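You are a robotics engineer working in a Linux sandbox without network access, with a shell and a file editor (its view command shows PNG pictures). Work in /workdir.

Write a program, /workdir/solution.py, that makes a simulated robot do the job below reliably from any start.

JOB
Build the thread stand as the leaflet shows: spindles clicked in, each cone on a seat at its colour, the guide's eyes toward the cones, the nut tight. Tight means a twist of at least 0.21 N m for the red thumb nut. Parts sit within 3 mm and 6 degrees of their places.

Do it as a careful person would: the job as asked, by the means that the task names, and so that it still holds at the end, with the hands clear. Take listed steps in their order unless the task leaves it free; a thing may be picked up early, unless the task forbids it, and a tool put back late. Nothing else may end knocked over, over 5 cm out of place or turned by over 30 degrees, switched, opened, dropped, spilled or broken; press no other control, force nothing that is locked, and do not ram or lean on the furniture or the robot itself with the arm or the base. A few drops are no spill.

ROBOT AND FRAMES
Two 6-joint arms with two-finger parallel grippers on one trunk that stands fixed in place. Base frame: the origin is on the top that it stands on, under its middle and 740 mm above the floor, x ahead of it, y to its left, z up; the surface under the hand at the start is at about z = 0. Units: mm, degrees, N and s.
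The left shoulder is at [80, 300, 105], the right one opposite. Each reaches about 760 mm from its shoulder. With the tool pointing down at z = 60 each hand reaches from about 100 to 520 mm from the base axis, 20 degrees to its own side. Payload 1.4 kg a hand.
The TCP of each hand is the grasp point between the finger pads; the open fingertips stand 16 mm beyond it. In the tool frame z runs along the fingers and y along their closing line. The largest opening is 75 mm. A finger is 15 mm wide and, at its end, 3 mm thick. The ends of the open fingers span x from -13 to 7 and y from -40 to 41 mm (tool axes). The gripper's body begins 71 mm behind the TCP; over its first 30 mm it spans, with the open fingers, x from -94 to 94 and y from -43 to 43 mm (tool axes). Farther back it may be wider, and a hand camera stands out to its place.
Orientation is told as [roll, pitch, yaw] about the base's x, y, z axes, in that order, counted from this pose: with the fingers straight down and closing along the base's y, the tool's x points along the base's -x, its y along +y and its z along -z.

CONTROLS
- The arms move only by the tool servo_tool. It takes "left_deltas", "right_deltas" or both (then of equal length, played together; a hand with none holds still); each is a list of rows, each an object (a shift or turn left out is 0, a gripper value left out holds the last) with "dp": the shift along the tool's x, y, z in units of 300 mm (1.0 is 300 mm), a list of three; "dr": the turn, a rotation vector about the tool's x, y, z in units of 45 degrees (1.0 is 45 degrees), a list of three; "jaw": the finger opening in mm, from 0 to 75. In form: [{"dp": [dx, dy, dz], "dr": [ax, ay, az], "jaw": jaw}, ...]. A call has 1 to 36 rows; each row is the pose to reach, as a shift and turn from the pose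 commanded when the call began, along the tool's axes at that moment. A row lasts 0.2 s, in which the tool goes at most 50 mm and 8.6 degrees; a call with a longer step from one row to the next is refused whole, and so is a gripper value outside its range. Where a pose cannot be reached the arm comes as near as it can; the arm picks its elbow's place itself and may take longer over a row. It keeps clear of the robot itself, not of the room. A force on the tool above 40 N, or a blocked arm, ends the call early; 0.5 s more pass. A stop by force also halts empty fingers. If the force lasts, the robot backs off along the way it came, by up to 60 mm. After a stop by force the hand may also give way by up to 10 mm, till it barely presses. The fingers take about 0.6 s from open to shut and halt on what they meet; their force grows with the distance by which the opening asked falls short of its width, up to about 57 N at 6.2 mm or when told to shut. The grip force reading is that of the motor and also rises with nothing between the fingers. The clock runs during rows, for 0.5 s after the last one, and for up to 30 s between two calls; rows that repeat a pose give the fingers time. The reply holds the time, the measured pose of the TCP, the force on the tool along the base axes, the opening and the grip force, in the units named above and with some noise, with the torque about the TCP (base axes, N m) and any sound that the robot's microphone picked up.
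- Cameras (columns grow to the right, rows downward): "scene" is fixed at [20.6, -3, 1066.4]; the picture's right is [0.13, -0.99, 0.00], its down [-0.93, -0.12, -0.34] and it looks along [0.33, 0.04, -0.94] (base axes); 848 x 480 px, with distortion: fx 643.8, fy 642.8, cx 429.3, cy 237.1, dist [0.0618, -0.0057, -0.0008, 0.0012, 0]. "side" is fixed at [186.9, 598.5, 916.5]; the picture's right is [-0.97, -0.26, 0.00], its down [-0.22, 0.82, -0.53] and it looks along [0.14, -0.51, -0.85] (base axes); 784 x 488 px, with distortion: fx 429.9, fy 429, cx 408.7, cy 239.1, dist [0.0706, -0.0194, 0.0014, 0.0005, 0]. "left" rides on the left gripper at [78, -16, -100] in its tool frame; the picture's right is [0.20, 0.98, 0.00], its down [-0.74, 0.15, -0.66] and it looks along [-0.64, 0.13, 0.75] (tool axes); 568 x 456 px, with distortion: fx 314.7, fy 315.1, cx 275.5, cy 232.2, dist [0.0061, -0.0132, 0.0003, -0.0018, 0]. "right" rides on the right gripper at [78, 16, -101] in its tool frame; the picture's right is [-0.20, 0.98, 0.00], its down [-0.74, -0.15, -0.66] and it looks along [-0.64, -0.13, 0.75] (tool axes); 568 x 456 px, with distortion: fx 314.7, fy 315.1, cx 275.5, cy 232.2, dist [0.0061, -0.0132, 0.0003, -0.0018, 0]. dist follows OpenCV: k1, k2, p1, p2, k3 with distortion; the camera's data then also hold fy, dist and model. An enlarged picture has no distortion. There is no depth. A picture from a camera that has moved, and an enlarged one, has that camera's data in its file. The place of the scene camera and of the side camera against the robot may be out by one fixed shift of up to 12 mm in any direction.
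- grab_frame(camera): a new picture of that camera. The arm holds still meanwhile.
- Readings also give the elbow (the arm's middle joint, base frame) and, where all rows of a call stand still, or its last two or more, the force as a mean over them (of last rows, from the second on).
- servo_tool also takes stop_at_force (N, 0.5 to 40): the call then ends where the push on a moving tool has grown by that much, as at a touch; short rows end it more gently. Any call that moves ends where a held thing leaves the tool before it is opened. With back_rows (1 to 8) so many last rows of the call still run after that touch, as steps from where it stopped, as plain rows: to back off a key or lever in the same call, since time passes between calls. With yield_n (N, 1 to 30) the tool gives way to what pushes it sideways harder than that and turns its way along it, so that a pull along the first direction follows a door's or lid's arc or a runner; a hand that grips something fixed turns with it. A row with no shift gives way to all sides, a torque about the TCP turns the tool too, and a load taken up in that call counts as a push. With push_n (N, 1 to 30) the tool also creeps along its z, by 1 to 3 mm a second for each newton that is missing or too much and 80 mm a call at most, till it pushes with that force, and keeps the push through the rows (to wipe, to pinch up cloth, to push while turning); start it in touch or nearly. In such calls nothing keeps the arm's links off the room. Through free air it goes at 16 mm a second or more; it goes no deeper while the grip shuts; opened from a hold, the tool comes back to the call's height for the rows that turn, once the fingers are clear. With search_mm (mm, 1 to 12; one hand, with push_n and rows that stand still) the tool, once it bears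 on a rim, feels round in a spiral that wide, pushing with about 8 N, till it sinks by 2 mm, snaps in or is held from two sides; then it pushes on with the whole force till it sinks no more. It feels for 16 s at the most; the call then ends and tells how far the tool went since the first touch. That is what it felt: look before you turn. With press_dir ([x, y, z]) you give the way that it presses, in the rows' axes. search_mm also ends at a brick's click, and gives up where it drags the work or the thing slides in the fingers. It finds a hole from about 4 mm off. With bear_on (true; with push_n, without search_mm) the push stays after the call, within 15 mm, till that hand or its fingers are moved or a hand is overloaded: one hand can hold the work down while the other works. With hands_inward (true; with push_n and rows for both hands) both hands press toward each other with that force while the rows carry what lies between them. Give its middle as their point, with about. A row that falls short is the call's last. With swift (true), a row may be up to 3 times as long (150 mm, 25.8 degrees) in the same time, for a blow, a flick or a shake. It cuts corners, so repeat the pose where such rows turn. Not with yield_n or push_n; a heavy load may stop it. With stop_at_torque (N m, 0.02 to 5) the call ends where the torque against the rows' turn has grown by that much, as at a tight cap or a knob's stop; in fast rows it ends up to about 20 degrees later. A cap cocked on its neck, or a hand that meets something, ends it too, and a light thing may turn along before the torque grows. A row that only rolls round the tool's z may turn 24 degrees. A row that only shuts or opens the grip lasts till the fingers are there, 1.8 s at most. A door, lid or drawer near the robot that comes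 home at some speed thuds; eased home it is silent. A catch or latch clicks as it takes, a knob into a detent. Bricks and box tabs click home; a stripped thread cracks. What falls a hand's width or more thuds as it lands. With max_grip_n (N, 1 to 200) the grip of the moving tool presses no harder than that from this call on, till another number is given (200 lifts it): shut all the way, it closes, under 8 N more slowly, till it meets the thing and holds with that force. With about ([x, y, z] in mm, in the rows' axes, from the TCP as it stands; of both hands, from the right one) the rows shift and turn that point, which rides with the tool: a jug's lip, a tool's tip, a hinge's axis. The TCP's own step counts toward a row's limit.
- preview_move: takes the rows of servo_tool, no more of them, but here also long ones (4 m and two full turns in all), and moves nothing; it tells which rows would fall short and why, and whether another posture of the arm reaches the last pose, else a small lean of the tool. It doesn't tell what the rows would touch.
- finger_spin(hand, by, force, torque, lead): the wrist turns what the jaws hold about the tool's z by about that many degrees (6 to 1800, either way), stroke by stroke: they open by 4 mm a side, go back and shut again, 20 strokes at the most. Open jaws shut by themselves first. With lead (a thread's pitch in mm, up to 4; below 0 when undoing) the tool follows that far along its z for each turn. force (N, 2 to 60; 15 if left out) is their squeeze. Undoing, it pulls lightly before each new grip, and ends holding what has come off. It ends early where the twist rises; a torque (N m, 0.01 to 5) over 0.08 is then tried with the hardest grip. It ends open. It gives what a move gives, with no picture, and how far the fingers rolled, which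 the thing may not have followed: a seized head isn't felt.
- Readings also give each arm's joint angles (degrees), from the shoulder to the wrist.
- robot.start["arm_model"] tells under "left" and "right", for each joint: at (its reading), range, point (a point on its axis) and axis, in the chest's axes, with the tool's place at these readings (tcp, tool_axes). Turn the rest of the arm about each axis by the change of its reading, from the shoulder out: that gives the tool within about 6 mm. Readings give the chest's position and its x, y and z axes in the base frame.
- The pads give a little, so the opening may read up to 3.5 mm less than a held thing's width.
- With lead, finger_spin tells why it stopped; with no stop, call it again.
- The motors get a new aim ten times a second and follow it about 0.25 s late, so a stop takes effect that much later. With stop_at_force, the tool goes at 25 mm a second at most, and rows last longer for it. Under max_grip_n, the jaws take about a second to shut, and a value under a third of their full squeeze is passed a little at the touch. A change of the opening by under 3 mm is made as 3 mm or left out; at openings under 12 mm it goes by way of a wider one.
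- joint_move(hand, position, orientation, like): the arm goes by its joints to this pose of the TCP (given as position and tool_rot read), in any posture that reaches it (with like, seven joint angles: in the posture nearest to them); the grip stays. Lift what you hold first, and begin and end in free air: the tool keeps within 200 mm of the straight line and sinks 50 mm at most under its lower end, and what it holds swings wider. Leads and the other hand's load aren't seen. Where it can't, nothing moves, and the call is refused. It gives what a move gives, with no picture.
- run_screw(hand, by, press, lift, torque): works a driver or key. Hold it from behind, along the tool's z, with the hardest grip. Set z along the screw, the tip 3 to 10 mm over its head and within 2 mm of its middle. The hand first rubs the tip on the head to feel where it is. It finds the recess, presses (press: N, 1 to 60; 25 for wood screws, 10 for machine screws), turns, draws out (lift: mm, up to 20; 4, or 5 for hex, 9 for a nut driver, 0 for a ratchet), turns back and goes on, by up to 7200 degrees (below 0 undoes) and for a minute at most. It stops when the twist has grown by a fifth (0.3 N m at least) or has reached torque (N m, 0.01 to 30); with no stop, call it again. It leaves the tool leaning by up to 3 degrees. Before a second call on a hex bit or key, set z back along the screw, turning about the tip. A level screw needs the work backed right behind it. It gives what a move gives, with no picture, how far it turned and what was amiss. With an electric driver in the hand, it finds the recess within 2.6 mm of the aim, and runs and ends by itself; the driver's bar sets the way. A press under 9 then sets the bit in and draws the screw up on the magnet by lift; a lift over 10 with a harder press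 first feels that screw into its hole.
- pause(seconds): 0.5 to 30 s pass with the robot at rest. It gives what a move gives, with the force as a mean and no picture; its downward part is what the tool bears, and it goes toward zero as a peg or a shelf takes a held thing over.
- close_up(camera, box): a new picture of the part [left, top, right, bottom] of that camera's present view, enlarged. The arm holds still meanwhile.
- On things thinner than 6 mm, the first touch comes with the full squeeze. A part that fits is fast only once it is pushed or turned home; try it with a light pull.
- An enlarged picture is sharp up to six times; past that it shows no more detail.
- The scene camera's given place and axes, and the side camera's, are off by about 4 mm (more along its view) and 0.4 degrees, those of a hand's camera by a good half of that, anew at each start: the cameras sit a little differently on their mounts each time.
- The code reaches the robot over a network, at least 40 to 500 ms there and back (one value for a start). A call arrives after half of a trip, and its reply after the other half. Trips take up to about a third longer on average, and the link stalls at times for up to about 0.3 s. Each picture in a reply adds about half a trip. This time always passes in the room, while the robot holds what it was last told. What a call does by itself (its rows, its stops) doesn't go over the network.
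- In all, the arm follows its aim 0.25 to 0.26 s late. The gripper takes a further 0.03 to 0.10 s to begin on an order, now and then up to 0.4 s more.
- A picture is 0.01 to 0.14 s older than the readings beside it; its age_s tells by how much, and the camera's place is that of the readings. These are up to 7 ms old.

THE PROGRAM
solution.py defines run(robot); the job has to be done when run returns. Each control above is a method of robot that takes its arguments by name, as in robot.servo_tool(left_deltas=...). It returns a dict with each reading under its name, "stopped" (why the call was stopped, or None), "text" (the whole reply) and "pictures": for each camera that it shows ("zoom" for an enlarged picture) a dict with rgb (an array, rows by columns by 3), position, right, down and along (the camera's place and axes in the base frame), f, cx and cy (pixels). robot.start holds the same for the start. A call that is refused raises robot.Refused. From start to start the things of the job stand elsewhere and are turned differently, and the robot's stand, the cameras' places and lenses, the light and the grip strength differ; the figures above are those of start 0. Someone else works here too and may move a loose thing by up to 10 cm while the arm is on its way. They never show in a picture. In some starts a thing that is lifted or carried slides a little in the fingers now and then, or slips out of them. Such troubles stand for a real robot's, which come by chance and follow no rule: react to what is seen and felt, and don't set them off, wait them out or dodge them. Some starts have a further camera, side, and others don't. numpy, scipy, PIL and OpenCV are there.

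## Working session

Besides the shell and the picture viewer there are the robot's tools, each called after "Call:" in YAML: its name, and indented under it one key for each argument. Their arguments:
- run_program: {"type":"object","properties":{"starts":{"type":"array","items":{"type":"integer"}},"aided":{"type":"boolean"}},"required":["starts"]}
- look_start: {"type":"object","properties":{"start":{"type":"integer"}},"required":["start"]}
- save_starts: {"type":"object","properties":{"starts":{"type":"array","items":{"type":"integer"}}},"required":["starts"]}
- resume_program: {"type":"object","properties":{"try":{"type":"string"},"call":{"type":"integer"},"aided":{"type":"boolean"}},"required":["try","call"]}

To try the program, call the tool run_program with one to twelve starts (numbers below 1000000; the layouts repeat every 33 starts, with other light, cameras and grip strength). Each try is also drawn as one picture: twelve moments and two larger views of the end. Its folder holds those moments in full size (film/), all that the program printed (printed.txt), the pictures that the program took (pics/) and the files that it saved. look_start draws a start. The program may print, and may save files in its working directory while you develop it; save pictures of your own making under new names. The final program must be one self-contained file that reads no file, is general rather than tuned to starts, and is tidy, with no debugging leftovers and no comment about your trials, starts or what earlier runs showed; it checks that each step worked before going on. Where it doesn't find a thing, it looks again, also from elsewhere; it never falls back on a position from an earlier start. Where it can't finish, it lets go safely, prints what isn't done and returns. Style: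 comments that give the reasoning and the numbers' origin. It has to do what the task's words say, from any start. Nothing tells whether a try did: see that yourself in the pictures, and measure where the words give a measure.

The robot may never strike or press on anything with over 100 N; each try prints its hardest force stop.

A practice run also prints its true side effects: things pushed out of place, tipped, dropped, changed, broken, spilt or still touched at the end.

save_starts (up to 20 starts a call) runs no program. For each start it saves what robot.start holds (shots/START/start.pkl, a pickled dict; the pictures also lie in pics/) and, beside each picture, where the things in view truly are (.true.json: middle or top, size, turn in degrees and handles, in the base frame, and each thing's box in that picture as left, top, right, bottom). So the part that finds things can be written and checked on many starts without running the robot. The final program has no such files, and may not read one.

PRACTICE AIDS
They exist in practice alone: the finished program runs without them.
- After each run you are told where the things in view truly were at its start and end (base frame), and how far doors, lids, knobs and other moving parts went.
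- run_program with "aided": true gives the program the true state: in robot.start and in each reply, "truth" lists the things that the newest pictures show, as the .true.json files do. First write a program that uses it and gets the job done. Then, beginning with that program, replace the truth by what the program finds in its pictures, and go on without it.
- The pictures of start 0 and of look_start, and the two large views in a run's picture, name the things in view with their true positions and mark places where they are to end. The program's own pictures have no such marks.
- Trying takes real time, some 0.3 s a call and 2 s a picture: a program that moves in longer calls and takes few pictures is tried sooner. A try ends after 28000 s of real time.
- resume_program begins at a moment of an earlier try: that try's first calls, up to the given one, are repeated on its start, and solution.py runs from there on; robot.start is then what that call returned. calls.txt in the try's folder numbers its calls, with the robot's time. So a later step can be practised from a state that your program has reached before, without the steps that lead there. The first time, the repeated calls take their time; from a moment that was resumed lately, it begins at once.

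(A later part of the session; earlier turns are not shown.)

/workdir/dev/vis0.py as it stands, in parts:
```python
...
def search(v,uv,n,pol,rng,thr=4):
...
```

```bash
cd /workdir; grep -c "leant" runs/041_*/notes.txt; for r in runs/041_*; do echo == $r; grep -E "^\[[0-9]+\] (TROUBLE|REFOUND|   \|)" $r/notes.txt | grep -v -E "head pan|heard: (snap|click)|stop_at_torque|torque" | cut -c1-170 | head -20; done
```

```text
runs/041_start69/notes.txt:0
runs/041_start72/notes.txt:0
runs/041_start76/notes.txt:0
runs/041_start81/notes.txt:0
runs/041_start93/notes.txt:0
runs/041_start94/notes.txt:0
runs/041_start96/notes.txt:0
runs/041_start98/notes.txt:0
== runs/041_start69
[202] TROUBLE the spindle has not clicked in Traceback (most recent call last):
[461]    | stopped in row 9 (right hand): the held thing left the tool; the commanded pose is now the measured one
[462] TROUBLE the pink cone has slipped out of the fingers , in lift
[494] REFOUND <pink cone [353.8  56.4   1.4] lean 0.0 yaw -2.8 sup 0.80/1901> [ -0.46  -0.08 -48.15] ov_061.jpg
== runs/041_start72
[574]    | stopped in row 7 (left hand): the held thing left the tool; the commanded pose is now the measured one
[575] TROUBLE the bar has slipped out of the fingers e 1959, in lift
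[612] REFOUND <bar [498.5 149.9  15.6] lean 0.2 yaw -90.5 sup 0.87/2899> [ -2.54  -0.97 -43.97] ov_073.jpg
== runs/041_start76
[277] TROUBLE the seat is not where it was , line 2696, in fit_part
[311] REFOUND <seat [ 420.3 -148.8    0.5] lean 0.1 yaw -0.0 sup 0.95/274> [10.6  87.87  0.46] ov_031.jpg
== runs/041_start81
[807] TROUBLE the nut does not go in Traceback (most recent call last):
== runs/041_start93
[378] TROUBLE the seat is not where it was , line 2696, in fit_part
[405] REFOUND <seat [ 352.5 -536.3    0. ] lean 0.1 yaw -0.0 sup 0.61/184> [ 52.79 -10.97   0.03] ov_043.jpg
[644]    | stopped in row 7 (left hand): the held thing left the tool; the commanded pose is now the measured one
[645] TROUBLE the bar has slipped out of the fingers e 1959, in lift
[682] REFOUND <bar [361.5 421.3   1.3] lean 1.6 yaw 45.0 sup 0.73/2342> [ -1.31  -0.44 -41.64] ov_081.jpg
[690]    | stopped in row 9 (left hand): the held thing left the tool; the commanded pose is now the measured one
[691] TROUBLE the bar has slipped out of the fingers e 1959, in lift
[731] REFOUND <bar [361.1 420.4   0.9] lean 1.0 yaw 46.3 sup 0.81/3654> [  1.85  -0.45 -48.5 ] ov_084.jpg
== runs/041_start94
== runs/041_start96
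[480]    | stopped in row 7 (left hand): the held thing left the tool; the commanded pose is now the measured one
[481] TROUBLE the teal cone has slipped out of the fingers , in lift
[511] REFOUND <teal cone [276.  564.6   1.4] lean 0.0 yaw 4.6 sup 0.80/1576> [  0.16   1.57 -42.57] ov_062.jpg
== runs/041_start98
[43] TROUBLE the base and the rack are not to be seen aceback (most recent call last):
[82] TROUBLE the base and the rack are not to be seen aceback (most recent call last):
[118] TROUBLE the base and the rack are not to be seen aceback (most recent call last):
```

```bash
cd /workdir; cat src/55_finding.py src/60_calibrate.py
```

```text
# ----------------------------------------------------------------------------------------------
# Finding. Colour tells roughly where a thing may be, and its edges then confirm and place it.
# ----------------------------------------------------------------------------------------------
# A tint is a colour's logarithm: green, red over green and blue over green, each less the table's
# in the same camera. That takes out the light's and the camera's cast.
TINTS = {"table": (0, 0, 0), "shade": (-0.6, 0.02, 0), "white": (0.52, 0.23, 0.07), "grey": (-0.08, 0.18, 0.14),
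         "black": (-0.8, 0.19, 0.08), "wood": (-0.12, 0.42, -0.2), "red": (-0.7, 1.25, 0),
         "teal": (0.1, -0.25, 0.04), "pink": (-0.2, 0.59, 0.15), "purple": (-0.84, 0.53, 0.73),
         "yellow": (-0.07, 0.33, -0.8)}
THREADS = ("teal", "pink", "purple", "yellow", "black")
LAYERS = (2, 10, 18, 28, 50, 80, 140, 220)
GRID = 4.0


def logs(rgb):
    r, g, b = np.moveaxis(np.log(np.maximum(rgb, 0) + 4), -1, 0)
    return np.stack([g, r - g, b - g], -1)


def table_colours(views):
    """For each camera, the middle colour of the work area, most of which is bare table."""
    points = np.array([(x, y, 0.0) for x in range(150, 520, 12) for y in range(-500, 500, 12)])
    samples = collections.defaultdict(list)
    for view in views:
        samples[view.camera.name].append(logs(view.sample(view.project(points)[None])[0])[view.sees(points)])
    return {name: np.median(np.vstack(rows), 0) for name, rows in samples.items()}


def tint_gaps(colours, names=TINTS):
    """How unlike each of the named tints the colours are. Brightness counts less, as shading moves it."""
    return np.linalg.norm((colours[..., None, :] - [TINTS[name] for name in names]) * (0.3, 1, 1), axis=-1)


def tint_picture(view, table):
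    """The number of the nearest tint for each pixel."""
    colours = logs(view.image) - table
    bare = np.abs(colours[..., 1:]).max(-1) < 0.05
    if bare.mean() > 0.05:
        colours[..., 0] -= np.median(colours[bare, 0])
    return tint_gaps(colours).argmin(-1).astype(np.uint8)


def thin_picture(view):
    """Where something thin stands out from what lies behind it, as bright steel does in any colour."""
    behind = cv2.medianBlur(np.clip(view.image, 0, 255).astype(np.uint8), 31)
    stands_out = np.abs(np.log((view.image + 4) / (behind + 4.0))).max(-1) > 0.1
    return cv2.morphologyEx(stands_out.astype(np.uint8), cv2.MORPH_CLOSE, np.ones((5, 5), np.uint8))


def yaws(step, span=360):
    return turn(2, np.arange(0, span, step) * DEG)


def look_over(cell, low, high, times):
    """Takes pictures from above till each point of an area that a hand can reach is in so many."""
    points = np.array([(x, y, 10.0) for x in np.arange(low[0], high[0], 25) for y in np.arange(low[1], high[1], 25)])
    reaches = np.array([np.linalg.norm(points - arm.foot[:3, 3], axis=1) for arm in cell.arms])
    lacking = times * ((reaches.min(0) > 80) & (reaches.min(0) < 640) & (np.linalg.norm(points, axis=1) > 110))
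    views = []
    for arm, reach in zip(cell.arms, reaches):
        mine = (reach <= reaches.min(0)) | bool(cell.other(arm).held)
        if not (lacking * mine).any():
            continue
        postures = np.vstack([cell.outlooks(arm, target, (300, 560), (50, 88), count=1000)
                              for target in cell.random.choice(points[lacking * mine > 0], 40)])
        postures = np.array(list(itertools.islice(cell.free(arm, cell.random.permutation(postures)), 300)))
        covers = np.array([cell.sight(arm, q, points, cell.standing(), 680) for q in postures])
        while len(postures):
            gains = covers @ (np.maximum(lacking, 0) * mine)
            k = np.argmax(gains / (2 + np.abs(postures - arm.q).max(1)))
            if gains[k] < 4 + 0.008 * len(points):
                break
            rows = cell.route(arm, postures[k], tries=6)
            if rows is not None:
                arm.follow(rows)
                views.append(cell.view(arm))
                views[-1].blockers += [each.held.at(each.held.T) for each in cell.arms if each.held]
                lacking = lacking - covers[k]
            covers[k] = False
        cell.park(arm)
    cell.tables = table_colours(views) | cell.tables
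    return views


def confirm(views, thing, known, reaches, tumbled=False):
    """Fits a thing that lies about right to the edges. Returns the share of them that it found.
    A thing that has tumbled may lie at any slant and height."""
    views = [view for view in views if len(view.outline(thing, known)[0]) > 20]
    for reach in reaches:
        if tumbled:
            middle, angle = shift(apply(inv(thing.T), thing.middle())), 1.5 * reach / thing.size()
            tips = [middle @ pose(np.multiply(axis, angle)) @ inv(middle) for axis in
                    itertools.product((0, -1, 1), (0, -1, 1), (0, -1, 1) if thing.shape is BAR else (0,))]
            sweep(views, thing, tips, reach, reach / 3, known, np.eye(3))
        else:
            home_in(views, thing, reach, known)
    thing.cov = spread(thing.T, (5, 5, 20 * (thing.shape in (MAST, BAR)) + 0.01), (5, 5, 5)) if tumbled else lying(thing)
    for _ in range(2):
        fit(views, [thing], 4, known)
    lay_on_table(thing)
    return sweep(views, thing.at(thing.T), KEYED, 1, 2, known)


class Survey:
    """For points in layers over an area, the share of the pictures that show each tint there.
    Inside a thing, all of them show its tint."""

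    def __init__(self, views, tables, low, high):
        self.views = views
        self.points = np.stack(np.meshgrid(LAYERS, *(np.arange(a, b, GRID) for a, b in zip(low, high)),
                                           indexing="ij"), -1)[..., [1, 2, 0]]
        counts = np.zeros((len(TINTS) + 1, *self.points.shape[:3]), np.float32)
        coarse = self.points[:, ::3, ::3]
        for view in views:
            seen = view.sees(coarse.reshape(-1, 3)).reshape(coarse.shape[:3]).repeat(3, 1).repeat(3, 2)
            cells = np.nonzero(seen[:, 1:counts.shape[2], 1:counts.shape[3]])
            u, v = np.clip(view.project(self.points[cells]) + 0.5, 0, view.lens.size - 1).astype(int).T
            heeded = 1 - view.ignored[v, u]
            counts[(tint_picture(view, tables[view.camera.name])[v, u], *cells)] += heeded
            counts[(-1, *cells)] += heeded * thin_picture(view)[v, u]
        self.shares = dict(zip((*TINTS, "thin"), counts / (counts[:-1].sum(0) + 0.3)))

    def places(self, shape, tints, poses, known):
        """Scores and poses, best first, at which the shape is filled with its tint and its foot is
        not ringed by it. The poses tell how it may lie; they are shifted all over the area."""
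        share = sum(self.shares[tint] for tint in tints.split())
        for thing in known:
            near = np.linalg.norm(self.points - thing.middle(), axis=-1) < thing.size() / 2 + 6
            near[near] = thing.shape.gap(apply(inv(thing.T), self.points[near])) < 4
            share[near] = 0
        half = int(np.linalg.norm(shape.corners, axis=1).max() / GRID) + 6
        plane = np.moveaxis(np.mgrid[-half:half + 1, -half:half + 1, :1] * GRID, 0, -1)[:, :, 0]
        scores = np.zeros((len(poses), *share.shape[1:]), np.float32)
        for score, T in zip(scores, poses):
            gaps = np.array([shape.gap(apply(inv(T), plane + UP * z)) for z in LAYERS])
            inside = gaps <= 0
            around = (gaps > 8) & (gaps < 20) & (inside.any((1, 2)).cumsum() == 1)[:, None, None]
            for layer, kernel in zip(share, inside / inside.sum() - around / around.sum()):
                if kernel.any():
                    score += cv2.filter2D(layer, -1, kernel.astype(np.float32), borderType=cv2.BORDER_CONSTANT)
        best, which = scores.max(0), scores.argmax(0)
        peaks = np.argwhere((best == cv2.dilate(best, np.ones((half // 2 + 1,) * 2, np.uint8))) & (best > 0.15))
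        return sorted(((best[i, j], shift(*self.points[0, i, j, :2], 0) @ poses[which[i, j]]) for i, j in peaks),
                      key=lambda place: -place[0])

    def find(self, name, shape, tint, poses, known, variants=KEYED, tumbled=False):
        """The best match for a thing, or None. Variants are turns that its colour cannot tell apart."""
        best, merit = None, 0
        # The leaflet's white merges with the wall's, so its colour places it poorly.
        reaches = (60, 20) if shape is LEAFLET else (12, 6, 3) if tumbled else (8 + Thing(name, shape, None).size() / 30,)
        for colour, T in self.places(shape, tint, poses, known)[:5]:
            for variant in variants if colour + 1.5 > merit else ():
                thing = Thing(name, shape, T @ variant)
                edges = confirm(self.views, thing, known, reaches, tumbled)
                note("candidate", [thing], float(colour), float(edges))
                if edges > MATCH and thing.seen > 20 and colour + 2 * edges > merit:
                    best = thing
                    merit = best.merit = colour + 2 * edges
        return best


def lying(thing):
    """How a thing may differ from where it was found. Only the bar may lie off the table top."""
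    cov = spread(np.eye(4), (0.01, 0.01, 3), (6, 6, 0.2))
    if thing.shape is BAR:
        cov += spread(thing.T, (1, 4, 4), (0, 0, 0)) + spread(np.eye(4), (0, 0, 0), (0, 0, 7))
    return cov


def lay_on_table(thing):
    thing.T = shift(-UP * min(apply(thing.T, thing.shape.corners)[:, 2].min(), 0)) @ thing.T


TABLE, WORK_AREA = ((40, -720), (800, 720)), ((110, -680), (640, 680))
END_FOR_END = turn(2, [0, np.pi])


def bar_rolls(*degrees):
    return [shift(5.8 * UP) @ flip @ turn(0, roll * DEG) @ shift(-5.8 * UP) for roll in degrees for flip in END_FOR_END]


def find_rack(survey, known):
    """The rack with the five spindles and the mast, which stand in it 42 mm apart. They tell it
    from the bar's wooden rest. Bright steel mirrors the table, so only its edges show."""
    known, best, merit = list(known), [], 0.3
    for _ in range(2):
        rack = survey.find("rack", RACK, "wood", yaws(4, 180), known)
        if not rack:
            break
        known.append(rack)
        for T in rack.T @ END_FOR_END:
            load = [Thing("mast", MAST, T @ shift(105, 0, 7)),
                    *(Thing("spindle", SPINDLE, T @ shift(x, 0, 9)) for x in range(-105, 64, 42))]
            # The mast shows by what rises above the spindles.
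            low = Thing("spindles", Shape([box((90, 120), (-15, 15), (0, 110))]), T)
            score = np.average([sweep(survey.views, part.at(part.T), KEYED, 3, 1.5, known + [low] * (part is load[0]))
                                for part in load], weights=(3, 1, 1, 1, 1, 1))
            note("rack end", float(score))
            if score > merit:
                best, merit = [rack, *load], score
    return best


def first_look(cell):
    """The base, to calibrate on, and the rack, whose mast is the one tall part. They are sought in
    one picture at a time, as the cameras' places do not agree yet."""
    fixed = [cell.view(name) for name in cell.fixed]
    cell.tables = table_colours(fixed)
    base, load = None, []
    for views in (lambda: fixed, lambda: look_over(cell, *WORK_AREA, 2)):
        for view in views():
            survey = Survey([view], cell.tables, *TABLE)
            if not base or base.support < 0.7 or base.seen < 150:
                base = survey.find("base", BASE, "white", yaws(4, 180), [], END_FOR_END)
            load = load or find_rack(survey, [])
            if load and base and base.support >= 0.7 and base.seen >= 150:
                return base, load[0]
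    raise Trouble("the base and the rack are not to be seen")


def find_all(cell, views):
    """All that the pictures show, the base first. Large things come first, as they hide others."""
    survey, known = Survey(views, cell.tables, *TABLE), cell.things[:1]

    def seek(name, shape, tint, poses, variants=KEYED):
        known.extend(filter(None, [survey.find(name, shape, tint, poses, known, variants)]))

    seek("leaflet", LEAFLET, "white", turn(2, np.arange(-130, -49, 4) * DEG))
    known += find_rack(survey, known)
    seek("bar", BAR, "black", shift(7 * UP) @ yaws(3, 180), bar_rolls(0, -90))
    seek("rest", REST, "wood", yaws(4, 180))
    for tint in THREADS:
        seek(f"{tint} cone", CONE, tint, KEYED)
    for _ in HOLES:
        seek("seat", SEAT, "grey", KEYED)
    seek("nut", NUT, "red", KEYED)
    # What stands on the table sets the cameras right, and these then give the bar's height.
    loose = [thing for thing in known[1:] if thing.cov is not None]
    for view in views:
        view.camera.cov = spread(view.camera.T, [0.3] * 3, [2.5] * 3)
    for thing in loose:
        thing.cov = lying(thing)
    fit(views, [known[0].at(known[0].T), *loose], 4, [thing for thing in known[1:] if thing not in loose])
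    for thing in loose:
        lay_on_table(thing)
    return known


def read_marks(cell, views):
    """The thread colour that belongs at each hole, from the marks on the base's front edge."""
    base, gaps = cell.things[0], []
    for x, _ in HOLES:
        points = apply(base.T, [(x + along, -55.5, PLATE_TOP) for along in (-8, 0, 8)])
        colours = [logs(view.sample(view.project(points)[None])[0]) - cell.tables[view.camera.name]
                   for view in views if view.sees(points, cell.things[1:]).all()]
        if not colours:
            return None
        gaps.append(tint_gaps(np.median(np.vstack(colours), 0), THREADS))
    note("marks", np.array(gaps).round(2).tolist())
    return [THREADS[k] for k in linear_sum_assignment(gaps)[1]]


# ----------------------------------------------------------------------------------------------
# Calibration. Each arm looks at the stand's base from several postures. The base's edges tell
# where the camera truly was, and the arm's model is fitted to that.
# ----------------------------------------------------------------------------------------------
def rise_from_start(cell):
    """Straight up, tipping outward as the wrist needs it, and then to the parking places."""
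    for arm in cell.arms:
        arm.take_up_command()
        arm.glide(shift(*arm.tcp()[:2, 3], 290) @ tool_turn(arm.q[0], 35 * DEG), 35)
        cell.park(arm)


def sight_base(cell, arm, base, doubt):
    """One picture's measure of the base, which may appear up to doubt mm off its place."""
    view = cell.view(arm)
    seen = base.at(base.T)
    if doubt > 4:
        sweep([view], seen, turn(2, np.arange(-6, 6.1, 1.5) * DEG * doubt / 50), doubt, doubt / 10)
    for reach in (max(doubt / 6, 4), 3):
        seen.cov = spread(seen.T, (4, 4, 3), (10, 10, 15))
        fit([view], [seen], reach, cell.things[1:])
    note("base sighting", arm.name, [view], [seen], twist_between(base.T, seen.T))
    if seen.support < 0.6 or seen.seen < 120:
        return None
    # The model itself is good to about 0.08 degrees and 0.35 mm.
    cov = seen.posterior + spread(seen.T, [0.08] * 3, [0.35] * 3)
    return arm.q, arm.way, inv(view.camera.T) @ seen.T, np.linalg.cholesky(inv(cov)).T


def fit_model(sightings, base, guess):
    """Fits the errors of the arms, and the base's place on the table. Returns the misfits."""
    arms = [arm for arm in sightings if sightings[arm]]
    data = {arm: [np.array(column) for column in zip(*sightings[arm])] for arm in arms}

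    def unpack(x):
        T = nudged(guess, np.array([0, 0, DEG * x[2], 10 * x[0], 10 * x[1], 0]))
        return T, ERRORS[:, 0] + ERRORS[:, 1] * x[3:].reshape(len(arms), -1)

    def misfit(x):
        T, errors = unpack(x)
        parts, zeros = [], []
        for arm, e in zip(arms, errors):
            q, way, seen, weight = data[arm]
            twists = twist_between(T, arm.frames(q, way, e)[-1] @ arm.lens_mount(e) @ seen)
            parts.append(np.einsum("nij,nj->ni", weight, twists).ravel())
            home = arm.foot @ shift(HOME) @ TOOL_DOWN
            zeros.append((arm.frames(solve_joints(arm.foot, home), 0, e)[-1] - home)[:3, 3])
        return np.concatenate([*parts, *zeros, x])

    start = np.concatenate([np.zeros(3), *((arm.errors - ERRORS[:, 0]) / ERRORS[:, 1] for arm in arms)])
    result = least_squares(misfit, start, loss="soft_l1", f_scale=3, max_nfev=25)
    base.T, errors = unpack(result.x)
    for arm, e in zip(arms, errors):
        arm.errors = e
    return np.linalg.norm(result.fun[:-len(start) - 3 * len(arms)].reshape(-1, 6), axis=1)


def calibrate(cell, base, sightings, guess, count, distance, elevation):
    """Takes count more sightings with each arm, from postures unlike those so far."""
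    marks = BASE.creases[::8, :3]
    for arm in cell.arms:
        postures = cell.outlooks(arm, base.middle(), distance, elevation, count=40000)[:800]
        visited, wanted = [entry[0] for entry in sightings[arm]], len(sightings[arm]) + count
        for _ in range(2 * count):
            novelty = np.min([np.linalg.norm(postures - q, axis=1) for q in visited or [arm.q]], 0)
            if len(sightings[arm]) == wanted or not cell.go_and_look(
                    arm, postures, apply(base.T, marks), cell.things[1:],
                    20 * (arm.slack(postures) < 5) - 3 * novelty * bool(visited), 0.7):
                break
            visited.append(arm.q)
            # A joint that stays 3 degrees behind its aim bears on its stop, which bends the arm.
            eased_in = np.abs(arm.aim - arm.q).max() < 3 * DEG
            sighting = eased_in and sight_base(cell, arm, base, (50, 40, 30, 20, 12)[min(len(sightings[arm]), 4)])
            if sighting:
                sightings[arm].append(sighting)
                note("model", arm.name, arm.q / DEG, fit_model(sightings, base, guess)[-1])
        if len(sightings[arm]) < wanted - 2:
            raise Trouble(f"the {arm.name} camera does not show the base clearly")
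        cell.park(arm)
```

```bash
cd /workdir; grep -E "candidate|rack end|TROUBLE|base sighting" runs/041_start98/notes.txt | cut -c1-150 | awk '/base sighting/{c++; if(c>2) exit} {print}' | awk 'NR<=30 || /TROUBLE/ || /rack end/' | head -70; echo; grep -n -E "candidate|rack end" runs/038_start65/notes.txt | head -12 | cut -c1-150; ls runs/041_start98/pics | head -8
```

```text
[8] candidate <base [727.9 258.3   0. ] lean 0.0 yaw 83.2 sup 0.27/75> 0.37 0.30
[8] candidate <base [738.8 255.8   0. ] lean 0.0 yaw -89.2 sup 0.21/56> 0.37 0.23
[8] candidate <base [ 551.2 -654.5    0. ] lean 0.0 yaw 172.2 sup 0.03/8> 0.15 0.05
[8] candidate <base [ 543.6 -647.4    0. ] lean 0.0 yaw -3.3 sup 0.03/9> 0.15 0.06
[8] candidate <rack [482.6 689.5   0. ] lean 0.0 yaw -0.9 sup 0.37/56> 0.38 0.29
[8] candidate <rack [ 490.2 -382.1    0. ] lean 0.0 yaw 89.4 sup 0.48/34> 0.21 0.49
[8] candidate <rack [ 506.8 -429.7    0. ] lean 0.0 yaw 106.3 sup 0.32/19> 0.21 0.46
[8] candidate <rack [ 490.9 -312.8    0. ] lean 0.0 yaw 89.3 sup 0.69/40> 0.21 0.67
[8] candidate <rack [495.3 236.7   0. ] lean 0.0 yaw 88.2 sup 0.67/64> 0.16 0.68
[8] rack end 0.11
[8] rack end 0.06
[8] candidate <rack [482.6 689.5   0. ] lean 0.0 yaw -0.9 sup 0.37/56> 0.38 0.29
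[8] candidate <rack [495.3 236.7   0. ] lean 0.0 yaw 88.2 sup 0.67/64> 0.16 0.68
[8] candidate <rack [495.9 253.    0. ] lean 0.0 yaw 88.4 sup 0.61/63> 0.16 0.67
[8] candidate <rack [496.1 263.5   0. ] lean 0.0 yaw 88.3 sup 0.61/67> 0.16 0.67
[8] candidate <rack [496.1 261.    0. ] lean 0.0 yaw 88.4 sup 0.64/69> 0.16 0.66
[8] rack end 0.12
[8] rack end 0.14
[8] candidate <base [713.4 270.7   0. ] lean 0.0 yaw 79.9 sup 0.29/88> 0.43 0.36
[8] candidate <base [757.  287.7   0. ] lean 0.0 yaw -96.9 sup 0.30/98> 0.43 0.33
[8] candidate <base [236.9 159.7   0. ] lean 0.0 yaw 82.6 sup 0.22/46> 0.21 0.30
[8] candidate <base [241.7 121.1   0. ] lean 0.0 yaw -101.4 sup 0.14/34> 0.21 0.21
[8] candidate <rack [ 475.2 -719.9    0. ] lean 0.0 yaw 9.5 sup 0.37/55> 0.26 0.67
[8] candidate <rack [ 472.3 -720.1    0. ] lean 0.0 yaw 9.8 sup 0.36/54> 0.26 0.68
[8] candidate <rack [ 474.  -720.3    0. ] lean 0.0 yaw 9.5 sup 0.37/56> 0.26 0.68
[8] candidate <rack [499.5 268.1   0. ] lean 0.0 yaw 88.8 sup 0.81/99> 0.24 0.68
[8] candidate <rack [499.5 268.1   0. ] lean 0.0 yaw 88.8 sup 0.81/99> 0.24 0.68
[8] rack end 0.18
[8] rack end 0.27
[8] candidate <rack [499.5 268.1   0. ] lean 0.0 yaw 88.8 sup 0.81/99> 0.24 0.68
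[8] rack end 0.11
[8] rack end 0.15
[43] rack end 0.13
[43] rack end 0.17
[43] rack end 0.11
[43] rack end 0.10
[43] rack end 0.13
[43] rack end 0.09
[43] rack end 0.09
[43] rack end 0.20
[43] rack end 0.12
[43] rack end 0.20
[43] rack end 0.16
[43] rack end 0.18
[43] rack end 0.13
[43] rack end 0.07
[43] rack end 0.27
[43] rack end 0.24
[43] rack end 0.31
[43] rack end 0.50
[43] TROUBLE the base and the rack are not to be seen aceback (most recent call last):
[45] rack end 0.13
[45] rack end 0.06
[45] rack end 0.13
[45] rack end 0.18
[45] rack end 0.16
[45] rack end 0.26
[45] rack end 0.11
[45] rack end 0.18
[82] rack end 0.10
[82] rack end 0.14
[82] rack end 0.15
[82] rack end 0.10
[82] rack end 0.08
[82] rack end 0.09
[82] rack end 0.10
[82] rack end 0.12
[82] rack end 0.07
[82] rack end 0.15
[82] rack end 0.20

1:[8] candidate <base [243.2  -5.8   0. ] lean 0.0 yaw 97.3 sup 1.00/353> 0.73 0.84
2:[8] candidate <base [243.2  -5.7   0. ] lean 0.0 yaw -82.6 sup 0.40/140> 0.73 0.46
3:[8] candidate <rack [ 482.6 -312.1    0. ] lean 0.0 yaw 89.9 sup 0.81/122> 0.70 0.74
4:[8] rack end 0.31
5:[8] rack end 0.52
6:[8] candidate <rack [490.3 248.6   0. ] lean 0.0 yaw 90.4 sup 0.62/88> 0.38 0.66
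7:[8] candidate <rack [490.3 248.5   0. ] lean 0.0 yaw 90.4 sup 0.62/88> 0.38 0.67
8:[8] candidate <rack [490.3 252.9   0. ] lean 0.0 yaw 90.3 sup 0.59/85> 0.38 0.68
9:[8] candidate <rack [492. 253.   0.] lean 0.0 yaw 88.5 sup 0.49/70> 0.38 0.69
10:[8] candidate <rack [493.4 257.5   0. ] lean 0.0 yaw 87.7 sup 0.61/87> 0.38 0.69
11:[8] rack end 0.06
12:[8] rack end 0.12
000_left.json
000_left.png
000_right.json
000_right.png
000_scene.json
000_scene.png
000_side.json
000_side.png
```

```bash
cd /workdir; ls runs/041_start98/pics | sed -n 9,20p | tr '\n' ' '; grep -E "candidate <base" runs/041_start98/notes.txt | awk '$(NF-1)>0.45 || $NF>0.5' | cut -c1-120 | head -20; python3 - <<'E'
import cv2,numpy as np,glob
fs=sorted(glob.glob('runs/041_start98/pics/*png'))
pick=[f for f in fs if 'scene' in f][1:2]+[f for f in fs if 'side' in f][1:2]+[f for f in fs if 'left' in f][2:3]+[f for f in fs if 'right' in f][2:3]
print(pick)
ims=[cv2.resize(cv2.imread(f),(760,460),interpolation=cv2.INTER_AREA) for f in pick]
cv2.imwrite('/tmp/w/m.png',np.vstack([np.hstack(ims[:2]),np.hstack(ims[2:])]))
E
```

```text
009_scene.json 009_scene.png 010_side.json 010_side.png 013_left.json 013_left.png 015_left.json 015_left.png 018_left.json 018_left.png 020_left.json 020_left.png [43] candidate <base [658.9  61.1   0. ] lean 0.0 yaw -93.9 sup 0.33/99> 0.27 0.51
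[43] candidate <base [239.4  97.2   0. ] lean 0.0 yaw 97.7 sup 0.42/70> 0.33 0.56
[43] candidate <base [260.3   2.1   0. ] lean 0.0 yaw 97.4 sup 0.38/90> 0.52 0.61
[43] candidate <base [260.6  -5.2   0. ] lean 0.0 yaw -82.4 sup 0.28/78> 0.52 0.33
[43] candidate <base [252.   57.5   0.1] lean 0.0 yaw 97.2 sup 0.67/189> 0.48 0.68
[43] candidate <base [252.8  53.4   0. ] lean 0.0 yaw -82.6 sup 0.35/78> 0.48 0.36
[82] candidate <base [243.9  30.2   0. ] lean 0.0 yaw 97.5 sup 0.63/62> 0.16 0.68
[82] candidate <base [243.6  29.9   0. ] lean 0.0 yaw -82.4 sup 0.60/44> 0.16 0.56
[82] candidate <base [244.6  23.4   0. ] lean 0.0 yaw 97.4 sup 0.67/59> 0.16 0.78
[82] candidate <base [251.4  27.8   0. ] lean 0.0 yaw -79.1 sup 0.20/14> 0.16 0.58
[82] candidate <base [742.5 182.4   0. ] lean 0.0 yaw 86.1 sup 0.21/66> 0.47 0.28
[82] candidate <base [738.  169.1   0. ] lean 0.0 yaw -93.4 sup 0.26/80> 0.47 0.26
[82] candidate <base [265.2  -9.    0. ] lean 0.0 yaw 97.9 sup 0.37/101> 0.55 0.38
[82] candidate <base [265.5 -19.7   0. ] lean 0.0 yaw -82.4 sup 0.16/47> 0.55 0.26
[82] candidate <base [265.2  -8.9   0. ] lean 0.0 yaw 97.9 sup 0.37/101> 0.55 0.38
[82] candidate <base [260.7  -6.4   0. ] lean 0.0 yaw -81.0 sup 0.15/43> 0.55 0.30
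[82] candidate <base [253.8  63.2   0.1] lean 0.0 yaw 97.7 sup 0.51/109> 0.32 0.52
[82] candidate <base [244.2 134.5   0.1] lean 0.0 yaw 97.7 sup 0.53/110> 0.32 0.51
[82] candidate <base [267.6 -14.9   0. ] lean 0.0 yaw 100.1 sup 0.56/159> 0.56 0.78
[82] candidate <base [268.5 -16.9   0.1] lean 0.0 yaw -79.7 sup 0.34/84> 0.56 0.40
['runs/041_start98/pics/009_scene.png', 'runs/041_start98/pics/010_side.png', 'runs/041_start98/pics/015_left.png', 'runs/041_start98/pics/041_right.png']
```

View /tmp/w/m.png

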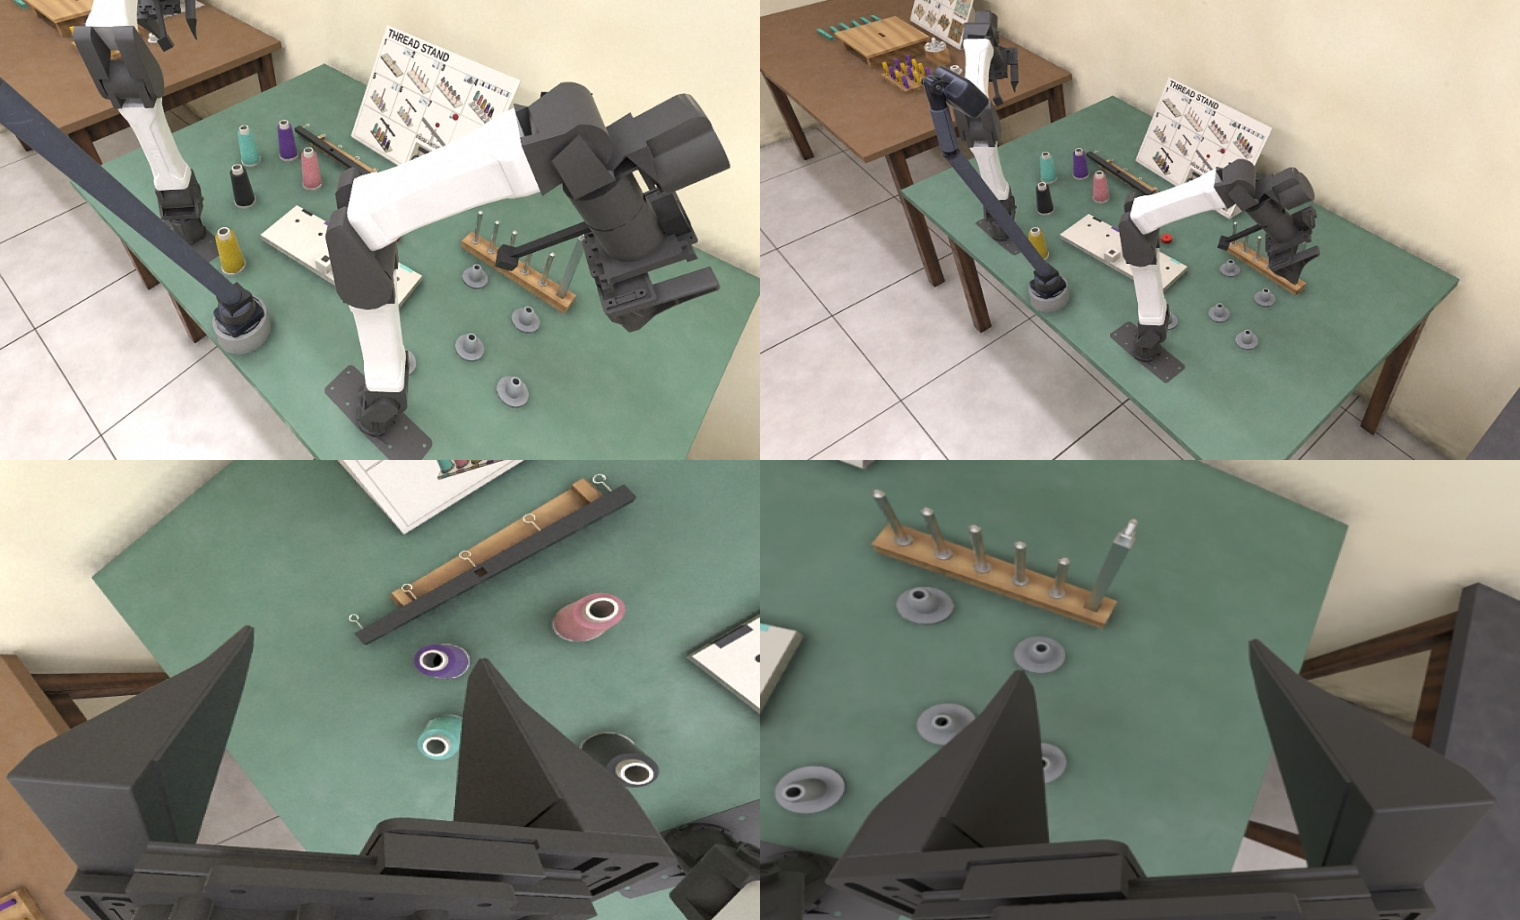

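```bash
cd /workdir; grep -E "^\[(6[0-9][0-9]|7[0-4][0-9])\] (PLAN|inspect|at grip|shut|lifted|   \||down|lower)" runs/041_start93/notes.txt | grep -v "head pan" | cut -c1-190 | tail -32; echo; grep -E "^\[(5[6-7][0-9]|6[12][0-9])\] (PLAN|inspect|at grip|shut|lifted|   \|)" runs/041_start72/notes.txt | cut -c1-170; echo;  grep -E "^\[(7[0-9][0-9]|8[0-4][0-9])\] (PLAN|work|enter|lined|TROUBLE|shut)" runs/041_start81/notes.txt | sed -n '/PLAN nut/,$p' | cut -c1-230 | head -50
```

```text
[611] lower [-0.86 -0.02  1.31] [3.3 4.3 1.9]
[612] down rot[0.01 0.18 0.12] mm[-1.49 -0.37  0.09] [-0.8 -1.4  3. ]
[618] PLAN relay bar 12.08 7.11 ['left'] [360. 420.]
[622] inspect <bar [521.4 158.8  13.4] lean 3.5 yaw 88.9 sup 0.80/203> rot[-0.02 -0.15  0.01] mm[ 0.02  0.01 -0.01] rot[-0.2  -0.44 -0.02] mm[ 0.39 -0.13  0.42] 202 ov_077.jpg
[624] inspect <bar [521.4 158.8  13.5] lean 3.5 yaw 88.9 sup 0.88/174> rot[ 0.04 -0.03  0.01] mm[ 0.01 -0.01  0.05] rot[-0.18 -0.58 -0.04] mm[ 0.65 -0.03  0.46] 174 ov_078.jpg
[625] at grip rot[-0.07  0.04  0.12] mm[ 0.2  -0.51  0.49]
[626] shut 19.20 60.1 rot[-0.07  0.08  0.12] mm[ 0.08 -0.51  0.29]
[627] lifted 19.30 [-1.4  0.8 -3.2]
[629] lower [3.8  2.39 5.28] [ 0.9 -0.2  3.8]
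[630] lower [3.65 2.48 4.85] [1.9 1.8 6.8]
[631] down rot[ 0.76 -0.97 -0.05] mm[3.44 2.81 5.06] [ 0.2 -1.   3.4]
[634] PLAN bar 3.02 [('left', 20, 41)]
[636] inspect <bar [362.7 422.2  -0. ] lean 0.0 yaw 44.9 sup 0.86/205> rot[-0.03 -0.03  0.  ] mm[-0.   -0.01 -0.  ] rot[ 0.02 -0.4   0.18] mm[ 1.62 -0.21  1.77] 206 ov_079.jpg
[638] inspect <bar [362.7 422.2  -0. ] lean 0.0 yaw 44.9 sup 0.87/186> rot[ 0.06  0.04 -0.01] mm[ 0.03  0.04 -0.01] rot[ 0.09 -0.41  0.18] mm[2.12 0.27 1.35] 187 ov_080.jpg
[642] at grip rot[ 0.18 -0.1  -0.05] mm[ 0.94  0.33 -0.74]
[643] shut 19.10 60.2 rot[ 0.11  0.11 -0.05] mm[ 0.53  0.18 -0.89]
[644]    | stopped in row 7 (left hand): the held thing left the tool; the commanded pose is now the measured one
[682] PLAN bar 3.17 [('left', 20, 41)]
[684] inspect <bar [361.5 421.4   1.2] lean 1.4 yaw 45.0 sup 0.84/195> rot[ 0.12  0.13 -0.  ] mm[ 0.04  0.09 -0.02] rot[0.39 0.54 0.11] mm[-1.24 -0.9   0.36] 193 ov_082.jpg
[686] inspect <bar [361.6 421.5   1.2] lean 1.2 yaw 45.0 sup 0.87/201> rot[ 0.18  0.11 -0.02] mm[ 0.09  0.12 -0.  ] rot[0.64 0.6  0.07] mm[-0.68 -0.19  0.61] 203 ov_083.jpg
[688] at grip rot[-0.01 -0.15 -0.14] mm[ 0.87  0.36 -0.16]
[689] shut 19.10 60.5 rot[ 0.06 -0.07 -0.04] mm[ 0.76  0.71 -0.39]
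[690]    | stopped in row 9 (left hand): the held thing left the tool; the commanded pose is now the measured one
[731] PLAN bar 3.39 [('left', 20, 35)]
[733] inspect <bar [361.1 420.5   0.9] lean 0.9 yaw 46.3 sup 0.89/202> rot[ 0.06  0.07 -0.  ] mm[0.   0.02 0.01] rot[0.39 0.49 0.02] mm[-0.98 -0.58  0.74] 202 ov_085.jpg
[735] inspect <bar [361.1 420.5   0.9] lean 0.8 yaw 46.3 sup 0.94/191> rot[ 0.09  0.06 -0.01] mm[ 0.05  0.07 -0.01] rot[0.51 0.49 0.07] mm[-0.97  0.05  0.71] 189 ov_086.jpg
[737] at grip rot[-0.02 -0.11 -0.15] mm[0.69 0.63 0.34]
[738] shut 19.10 60.4 rot[-0.01 -0.01 -0.07] mm[ 0.66  0.88 -0.26]
[739] lifted 19.10 [-0.3  0.2 -3.7]

[564] PLAN relay bar 10.80 5.54 ['left'] [180.  60.]
[569] inspect <bar [500.3 149.6  13.6] lean 0.7 yaw -90.0 sup 0.81/161> rot[ 0.01 -0.28  0.04] mm[ 0.17 -0.51 -0.87] rot[0.05 0.16 0.05] mm[0.61 0.95 0.96] 280 ov_071.jpg
[571] inspect <bar [500.3 149.7  13.7] lean 0.8 yaw -90.0 sup 0.78/154> rot[ 0.   -0.13  0.01] mm[0.   0.1  0.12] rot[ 0.09 -0.01 -0.06] mm[0.76 1.21 1.45] 216 ov_072.jpg
[572] at grip rot[ 0.14  0.56 -0.05] mm[-0.05  0.17 -2.52]
[573] shut 19.10 51.7 rot[ 0.16  0.48 -0.11] mm[ 0.08 -0.09 -3.17]
[574]    | stopped in row 7 (left hand): the held thing left the tool; the commanded pose is now the measured one
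[612] PLAN relay bar 11.13 6.33 ['left'] [180.  60.]
[615] inspect <bar [498.5 149.6  15.3] lean 0.3 yaw -90.5 sup 0.85/213> rot[-0.16 -0.33  0.  ] mm[ 0.06 -0.29 -0.28] rot[-0.12 -0.57 -0.2 ] mm[ 1.15 -0.51 -0.95] 273 ov_0
[617] inspect <bar [498.6 149.6  15.3] lean 0.4 yaw -90.5 sup 0.82/189> rot[ 0.05 -0.13  0.02] mm[0.03 0.01 0.02] rot[-0.01 -0.76 -0.13] mm[ 1.39  0.21 -0.38] 223 ov_075.
[620] at grip rot[ 0.1  -0.09  0.13] mm[-0.16 -0.03  1.  ]
[621] shut 19.10 51.6 rot[ 0.14 -0.13  0.15] mm[0.01 0.11 1.09]
[622] lifted 19.10 [-3.5  2.4 -2.3]
[629] PLAN bar 3.41 [('right', 20, 41)]

[810] PLAN nut 3.20 [('right', 30, 32)]
[814] work <nut [ 407.5 -106.8  205. ] lean 1.1 yaw 44.0 sup 0.75/83> <mast [ 405.7 -105.8    4.9] lean 0.1 yaw -90.3 sup 0.82/99> rot[-0.29  0.23 -0.04] mm[-0.46 -1.08  0.43] rot[-0.07 -0.05  0.43] mm[-1.12 -0.14 -0.96] ov_096.jp
[819] lined up rot[ 0.22 -0.04  0.11] mm[0.08 0.23 0.23]
[821] work <nut [ 405.8 -105.   202. ] lean 0.3 yaw 44.8 sup 0.81/92> <mast [ 406.5 -106.1    5.7] lean 0.8 yaw -90.8 sup 0.58/42> rot[ 0.12 -0.05 -0.  ] mm[ 0.13  0.36 -0.12] rot[ 0.38 -0.65 -0.09] mm[-0.29 -0.49 -0.21] ov_097.jp
[823] work <nut [ 404.9 -105.7  202.4] lean 0.0 yaw 44.9 sup 0.84/93> <mast [ 406.  -105.9    4.5] lean 0.9 yaw -90.3 sup 0.79/97> rot[-0.18  0.06  0.06] mm[-0.74 -0.39  0.22] rot[ 0.22 -0.89  0.43] mm[-0.88 -0.28 -1.39] ov_098.jp
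[831] lined up rot[-0.58  0.99  0.18] mm[-0.43 -0.13  0.75]
[832] enter [ 0.1  -0.85 -7.27] [3.4 2.1 3.5]
```

```bash
cd /workdir; grep -E "^\[(6[7-9][0-9]|7[0-9][0-9]|80[0-9])\] (PLAN|work|enter|lined|TROUBLE|shut|measure|   \|)" runs/041_start81/notes.txt | sed -n '/measure <bar/,$p' | sed -E 's/lean ([0-9.]+) yaw [-0-9.]+/l\1/g' | cut -c1-215 | head -60
```

```text
[694] measure <bar [ 406.5 -106.3  170.9] l0.3 sup 0.85/176> <mast [ 406.5 -106.4    6. ] l0.2 sup 0.95/42> rot[-0.03 -0.15  0.4 ] mm[ 0.26  0.48 -0.07] ov_085.jpg
[696] PLAN nut 1.91 [('right', 30, 32)]
[708] shut 29.00 39.1 rot[ 0.22  0.17 -0.3 ] mm[-0.86  0.47 -0.49]
[715] work <nut [ 408.2 -106.5  206.2] l0.6 sup 0.81/108> <mast [ 406.4 -105.2    5.8] l0.1 sup 0.85/91> rot[ 0.1  -0.17  0.07] mm[0.21 0.8  0.54] rot[ 0.   -0.07  0.43] mm[-0.41  0.4  -0.05] ov_088.jpg
[717] lined up rot[-0.01 -0.11  0.08] mm[ 0.08 -0.24  0.54]
[719] work <nut [ 406.1 -105.7  203.5] l0.2 sup 0.78/105> <mast [ 406.6 -105.5    5. ] l0.2 sup 0.92/54> rot[0.01 0.01 0.  ] mm[-0.18 -0.21  0.11] rot[-0.04 -0.18  0.02] mm[-0.21  0.18 -0.83] ov_089.jpg
[719] lined up rot[0.04 0.01 0.49] mm[ 0.03 -0.36  1.43]
[720] enter [5.42 2.13 1.53] [3.8 0.3 4.3]
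[721] enter [1.7  0.67 0.97] [-3.6 -0.5 -2. ]
[723] enter [4.59 0.36 1.12] [3.2 0.5 6.1]
[725] enter [1.04 1.05 0.9 ] [-3.8 -1.4 -0.1]
[728] work <nut [ 407.9 -104.2  208.1] l0.5 sup 0.80/116> <mast [ 406.3 -105.2    5.5] l0.1 sup 0.88/98> rot[-0.15 -0.1   0.05] mm[ 0.05 -0.02 -0.04] rot[ 0.1  -0.03  0.69] mm[-0.54  0.47 -0.34] ov_090.jpg
[738] lined up rot[-0.24  0.14 -0.1 ] mm[-1.63 -0.66 -0.32]
[740] work <nut [ 404.7 -105.9  202.1] l0.1 sup 0.80/109> <mast [ 406.8 -105.3    6.3] l0.2 sup 0.61/37> rot[ 0.23 -0.08 -0.02] mm[ 0.14  0.21 -0.06] rot[ 0.09 -0.23 -0.02] mm[-0.04  0.32  0.4 ] ov_091.jpg
[745] lined up rot[-0.1  -0.19  0.31] mm[ 0.37  0.02 -0.54]
[746] enter [5.65 2.25 0.29] [2.2 1.6 4.2]
[747] enter [ 2.92  0.94 -0.15] [-3.9 -1.  -0.8]
[749] enter [ 4.87  0.33 -0.49] [ 3.4 -0.2  5.7]
[751] enter [ 1.5   1.85 -0.46] [-2.5  0.2  0.9]
[754] work <nut [ 409.1 -103.2  207.6] l0.4 sup 0.80/115> <mast [ 406.2 -104.9    5.5] l0.1 sup 0.87/95> rot[-0.26  0.06  0.02] mm[-0.08 -0.21  0.03] rot[0.07 0.02 0.54] mm[-0.65  0.72 -0.38] ov_092.jpg
[763] lined up rot[-0.14 -0.02  0.05] mm[-0.16 -0.02  0.18]
[765] work <nut [ 406.1 -105.   202.7] l0.1 sup 0.79/107> <mast [ 406.6 -105.3    5.6] l0.2 sup 0.92/47> rot[ 0.19 -0.03 -0.02] mm[ 0.06  0.16 -0.  ] rot[-0.17 -0.09  0.13] mm[-0.25  0.36 -0.31] ov_093.jpg
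[765] lined up rot[0.29 0.06 0.44] mm[-0.18 -0.26  0.12]
[766] enter [6.34 1.91 1.16] [4.  1.  4.8]
[767] enter [1.65 0.15 0.46] [-4.5 -1.4 -2. ]
[769] enter [4.64 0.16 0.29] [2.6 0.4 4.5]
[771] enter [1.15 1.67 0.26] [-3.7 -0.2 -0.2]
[773] enter [ 4.97 -1.25  0.05] [ 2.6 -0.1  5.6]
[775] enter [-1.77  3.41  0.11] [-3.7 -1.6  1.2]
[777] enter [ 9.54 -6.99 -0.14] [2.2 0.9 8.3]
[780] work <nut [ 418.7 -116.   206.5] l3.0 sup 0.67/80> <mast [ 406.8 -106.3    5.4] l0.1 sup 0.84/95> rot[-0.15  0.17 -0.02] mm[-0.06 -0.01 -0.09] rot[-0.05 -0.07  0.64] mm[-0.04 -0.68 -0.43] ov_094.jpg
[783] lined up rot[0.18 0.19 0.08] mm[0.03 0.01 1.2 ]
[785] work <nut [ 406.7 -106.   203.7] l0.3 sup 0.80/109> <mast [ 406.5 -105.5    5.6] l0.2 sup 0.93/55> rot[ 0.2  -0.13 -0.  ] mm[0.12 0.12 0.04] rot[-0.06 -0.14  0.07] mm[-0.35  0.1  -0.23] ov_095.jpg
[794] lined up rot[0.83 0.2  1.05] mm[0.55 0.16 0.88]
[795] enter [6.33 1.63 0.78] [ 3.  -0.6  4.4]
[796] enter [2.74 0.44 0.39] [-4.7 -0.3 -0.9]
[798] enter [ 4.42 -0.    0.28] [3.9 0.9 5.3]
[800] enter [1.8  1.31 0.12] [-3.1 -0.8 -1.2]
[802] enter [ 4.84 -0.44 -0.11] [ 2.6 -0.2  6.8]
[804] enter [-1.28  2.63  0.09] [-3.1 -0.2  1.9]
[806] enter [10.12 -7.55 -0.35] [-1.  -0.7  4.9]
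[807] TROUBLE the nut does not go in Traceback (most recent call last):
```

```bash
cd /workdir; python3 - <<'E'
import glob,re,collections
stat=collections.defaultdict(list)
for f in sorted(glob.glob('runs/03[5-8]_*/notes.txt')+glob.glob('runs/041_*/notes.txt')):
    part=None; n=0; prev=''
    for l in open(f):
        m=re.match(r'\[\d+\] (\w+)',l)
        if not m: continue
        k=m.group(1)
        if k=='work': part=re.search(r'<([a-z ]+) \[',l).group(1).split()[-1]
        if k=='enter' and prev=='lined':
            v=[float(x) for x in l.split('[')[2].split(']')[0].split()]
            stat[part].append((v[2]<-2.5,f.split('/')[1],v))
        prev=k
for p,v in stat.items():
    print(p,len(v),'first-touch misses',sum(not a for a,_,_ in v))
print([(r,v) for a,r,v in stat['nut'] if not a])
E
cd runs/041_start81; python3 -c "
import cv2,numpy as np
ims=[cv2.imread(f'ov_{k:03d}.jpg') for k in (93,97)]
ims=[cv2.resize(i,(1500,int(1500*i.shape[0]/i.shape[1])),interpolation=cv2.INTER_AREA) for i in ims]
cv2.imwrite('/tmp/w/m.png',np.vstack(ims))"
```

```text
spindle 165 first-touch misses 18
seat 151 first-touch misses 0
cone 145 first-touch misses 0
mast 38 first-touch misses 8
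bar 58 first-touch misses 3
nut 33 first-touch misses 7
[('036_start88', [6.1, 5.05, 0.23]), ('037_start56', [4.33, 1.07, -0.21]), ('041_start81', [5.42, 2.13, 1.53]), ('041_start81', [5.65, 2.25, 0.29]), ('041_start81', [6.34, 1.91, 1.16]), ('041_start81', [6.33, 1.63, 0.78]), ('041_start93', [4.59, -4.64, 1.04])]
```

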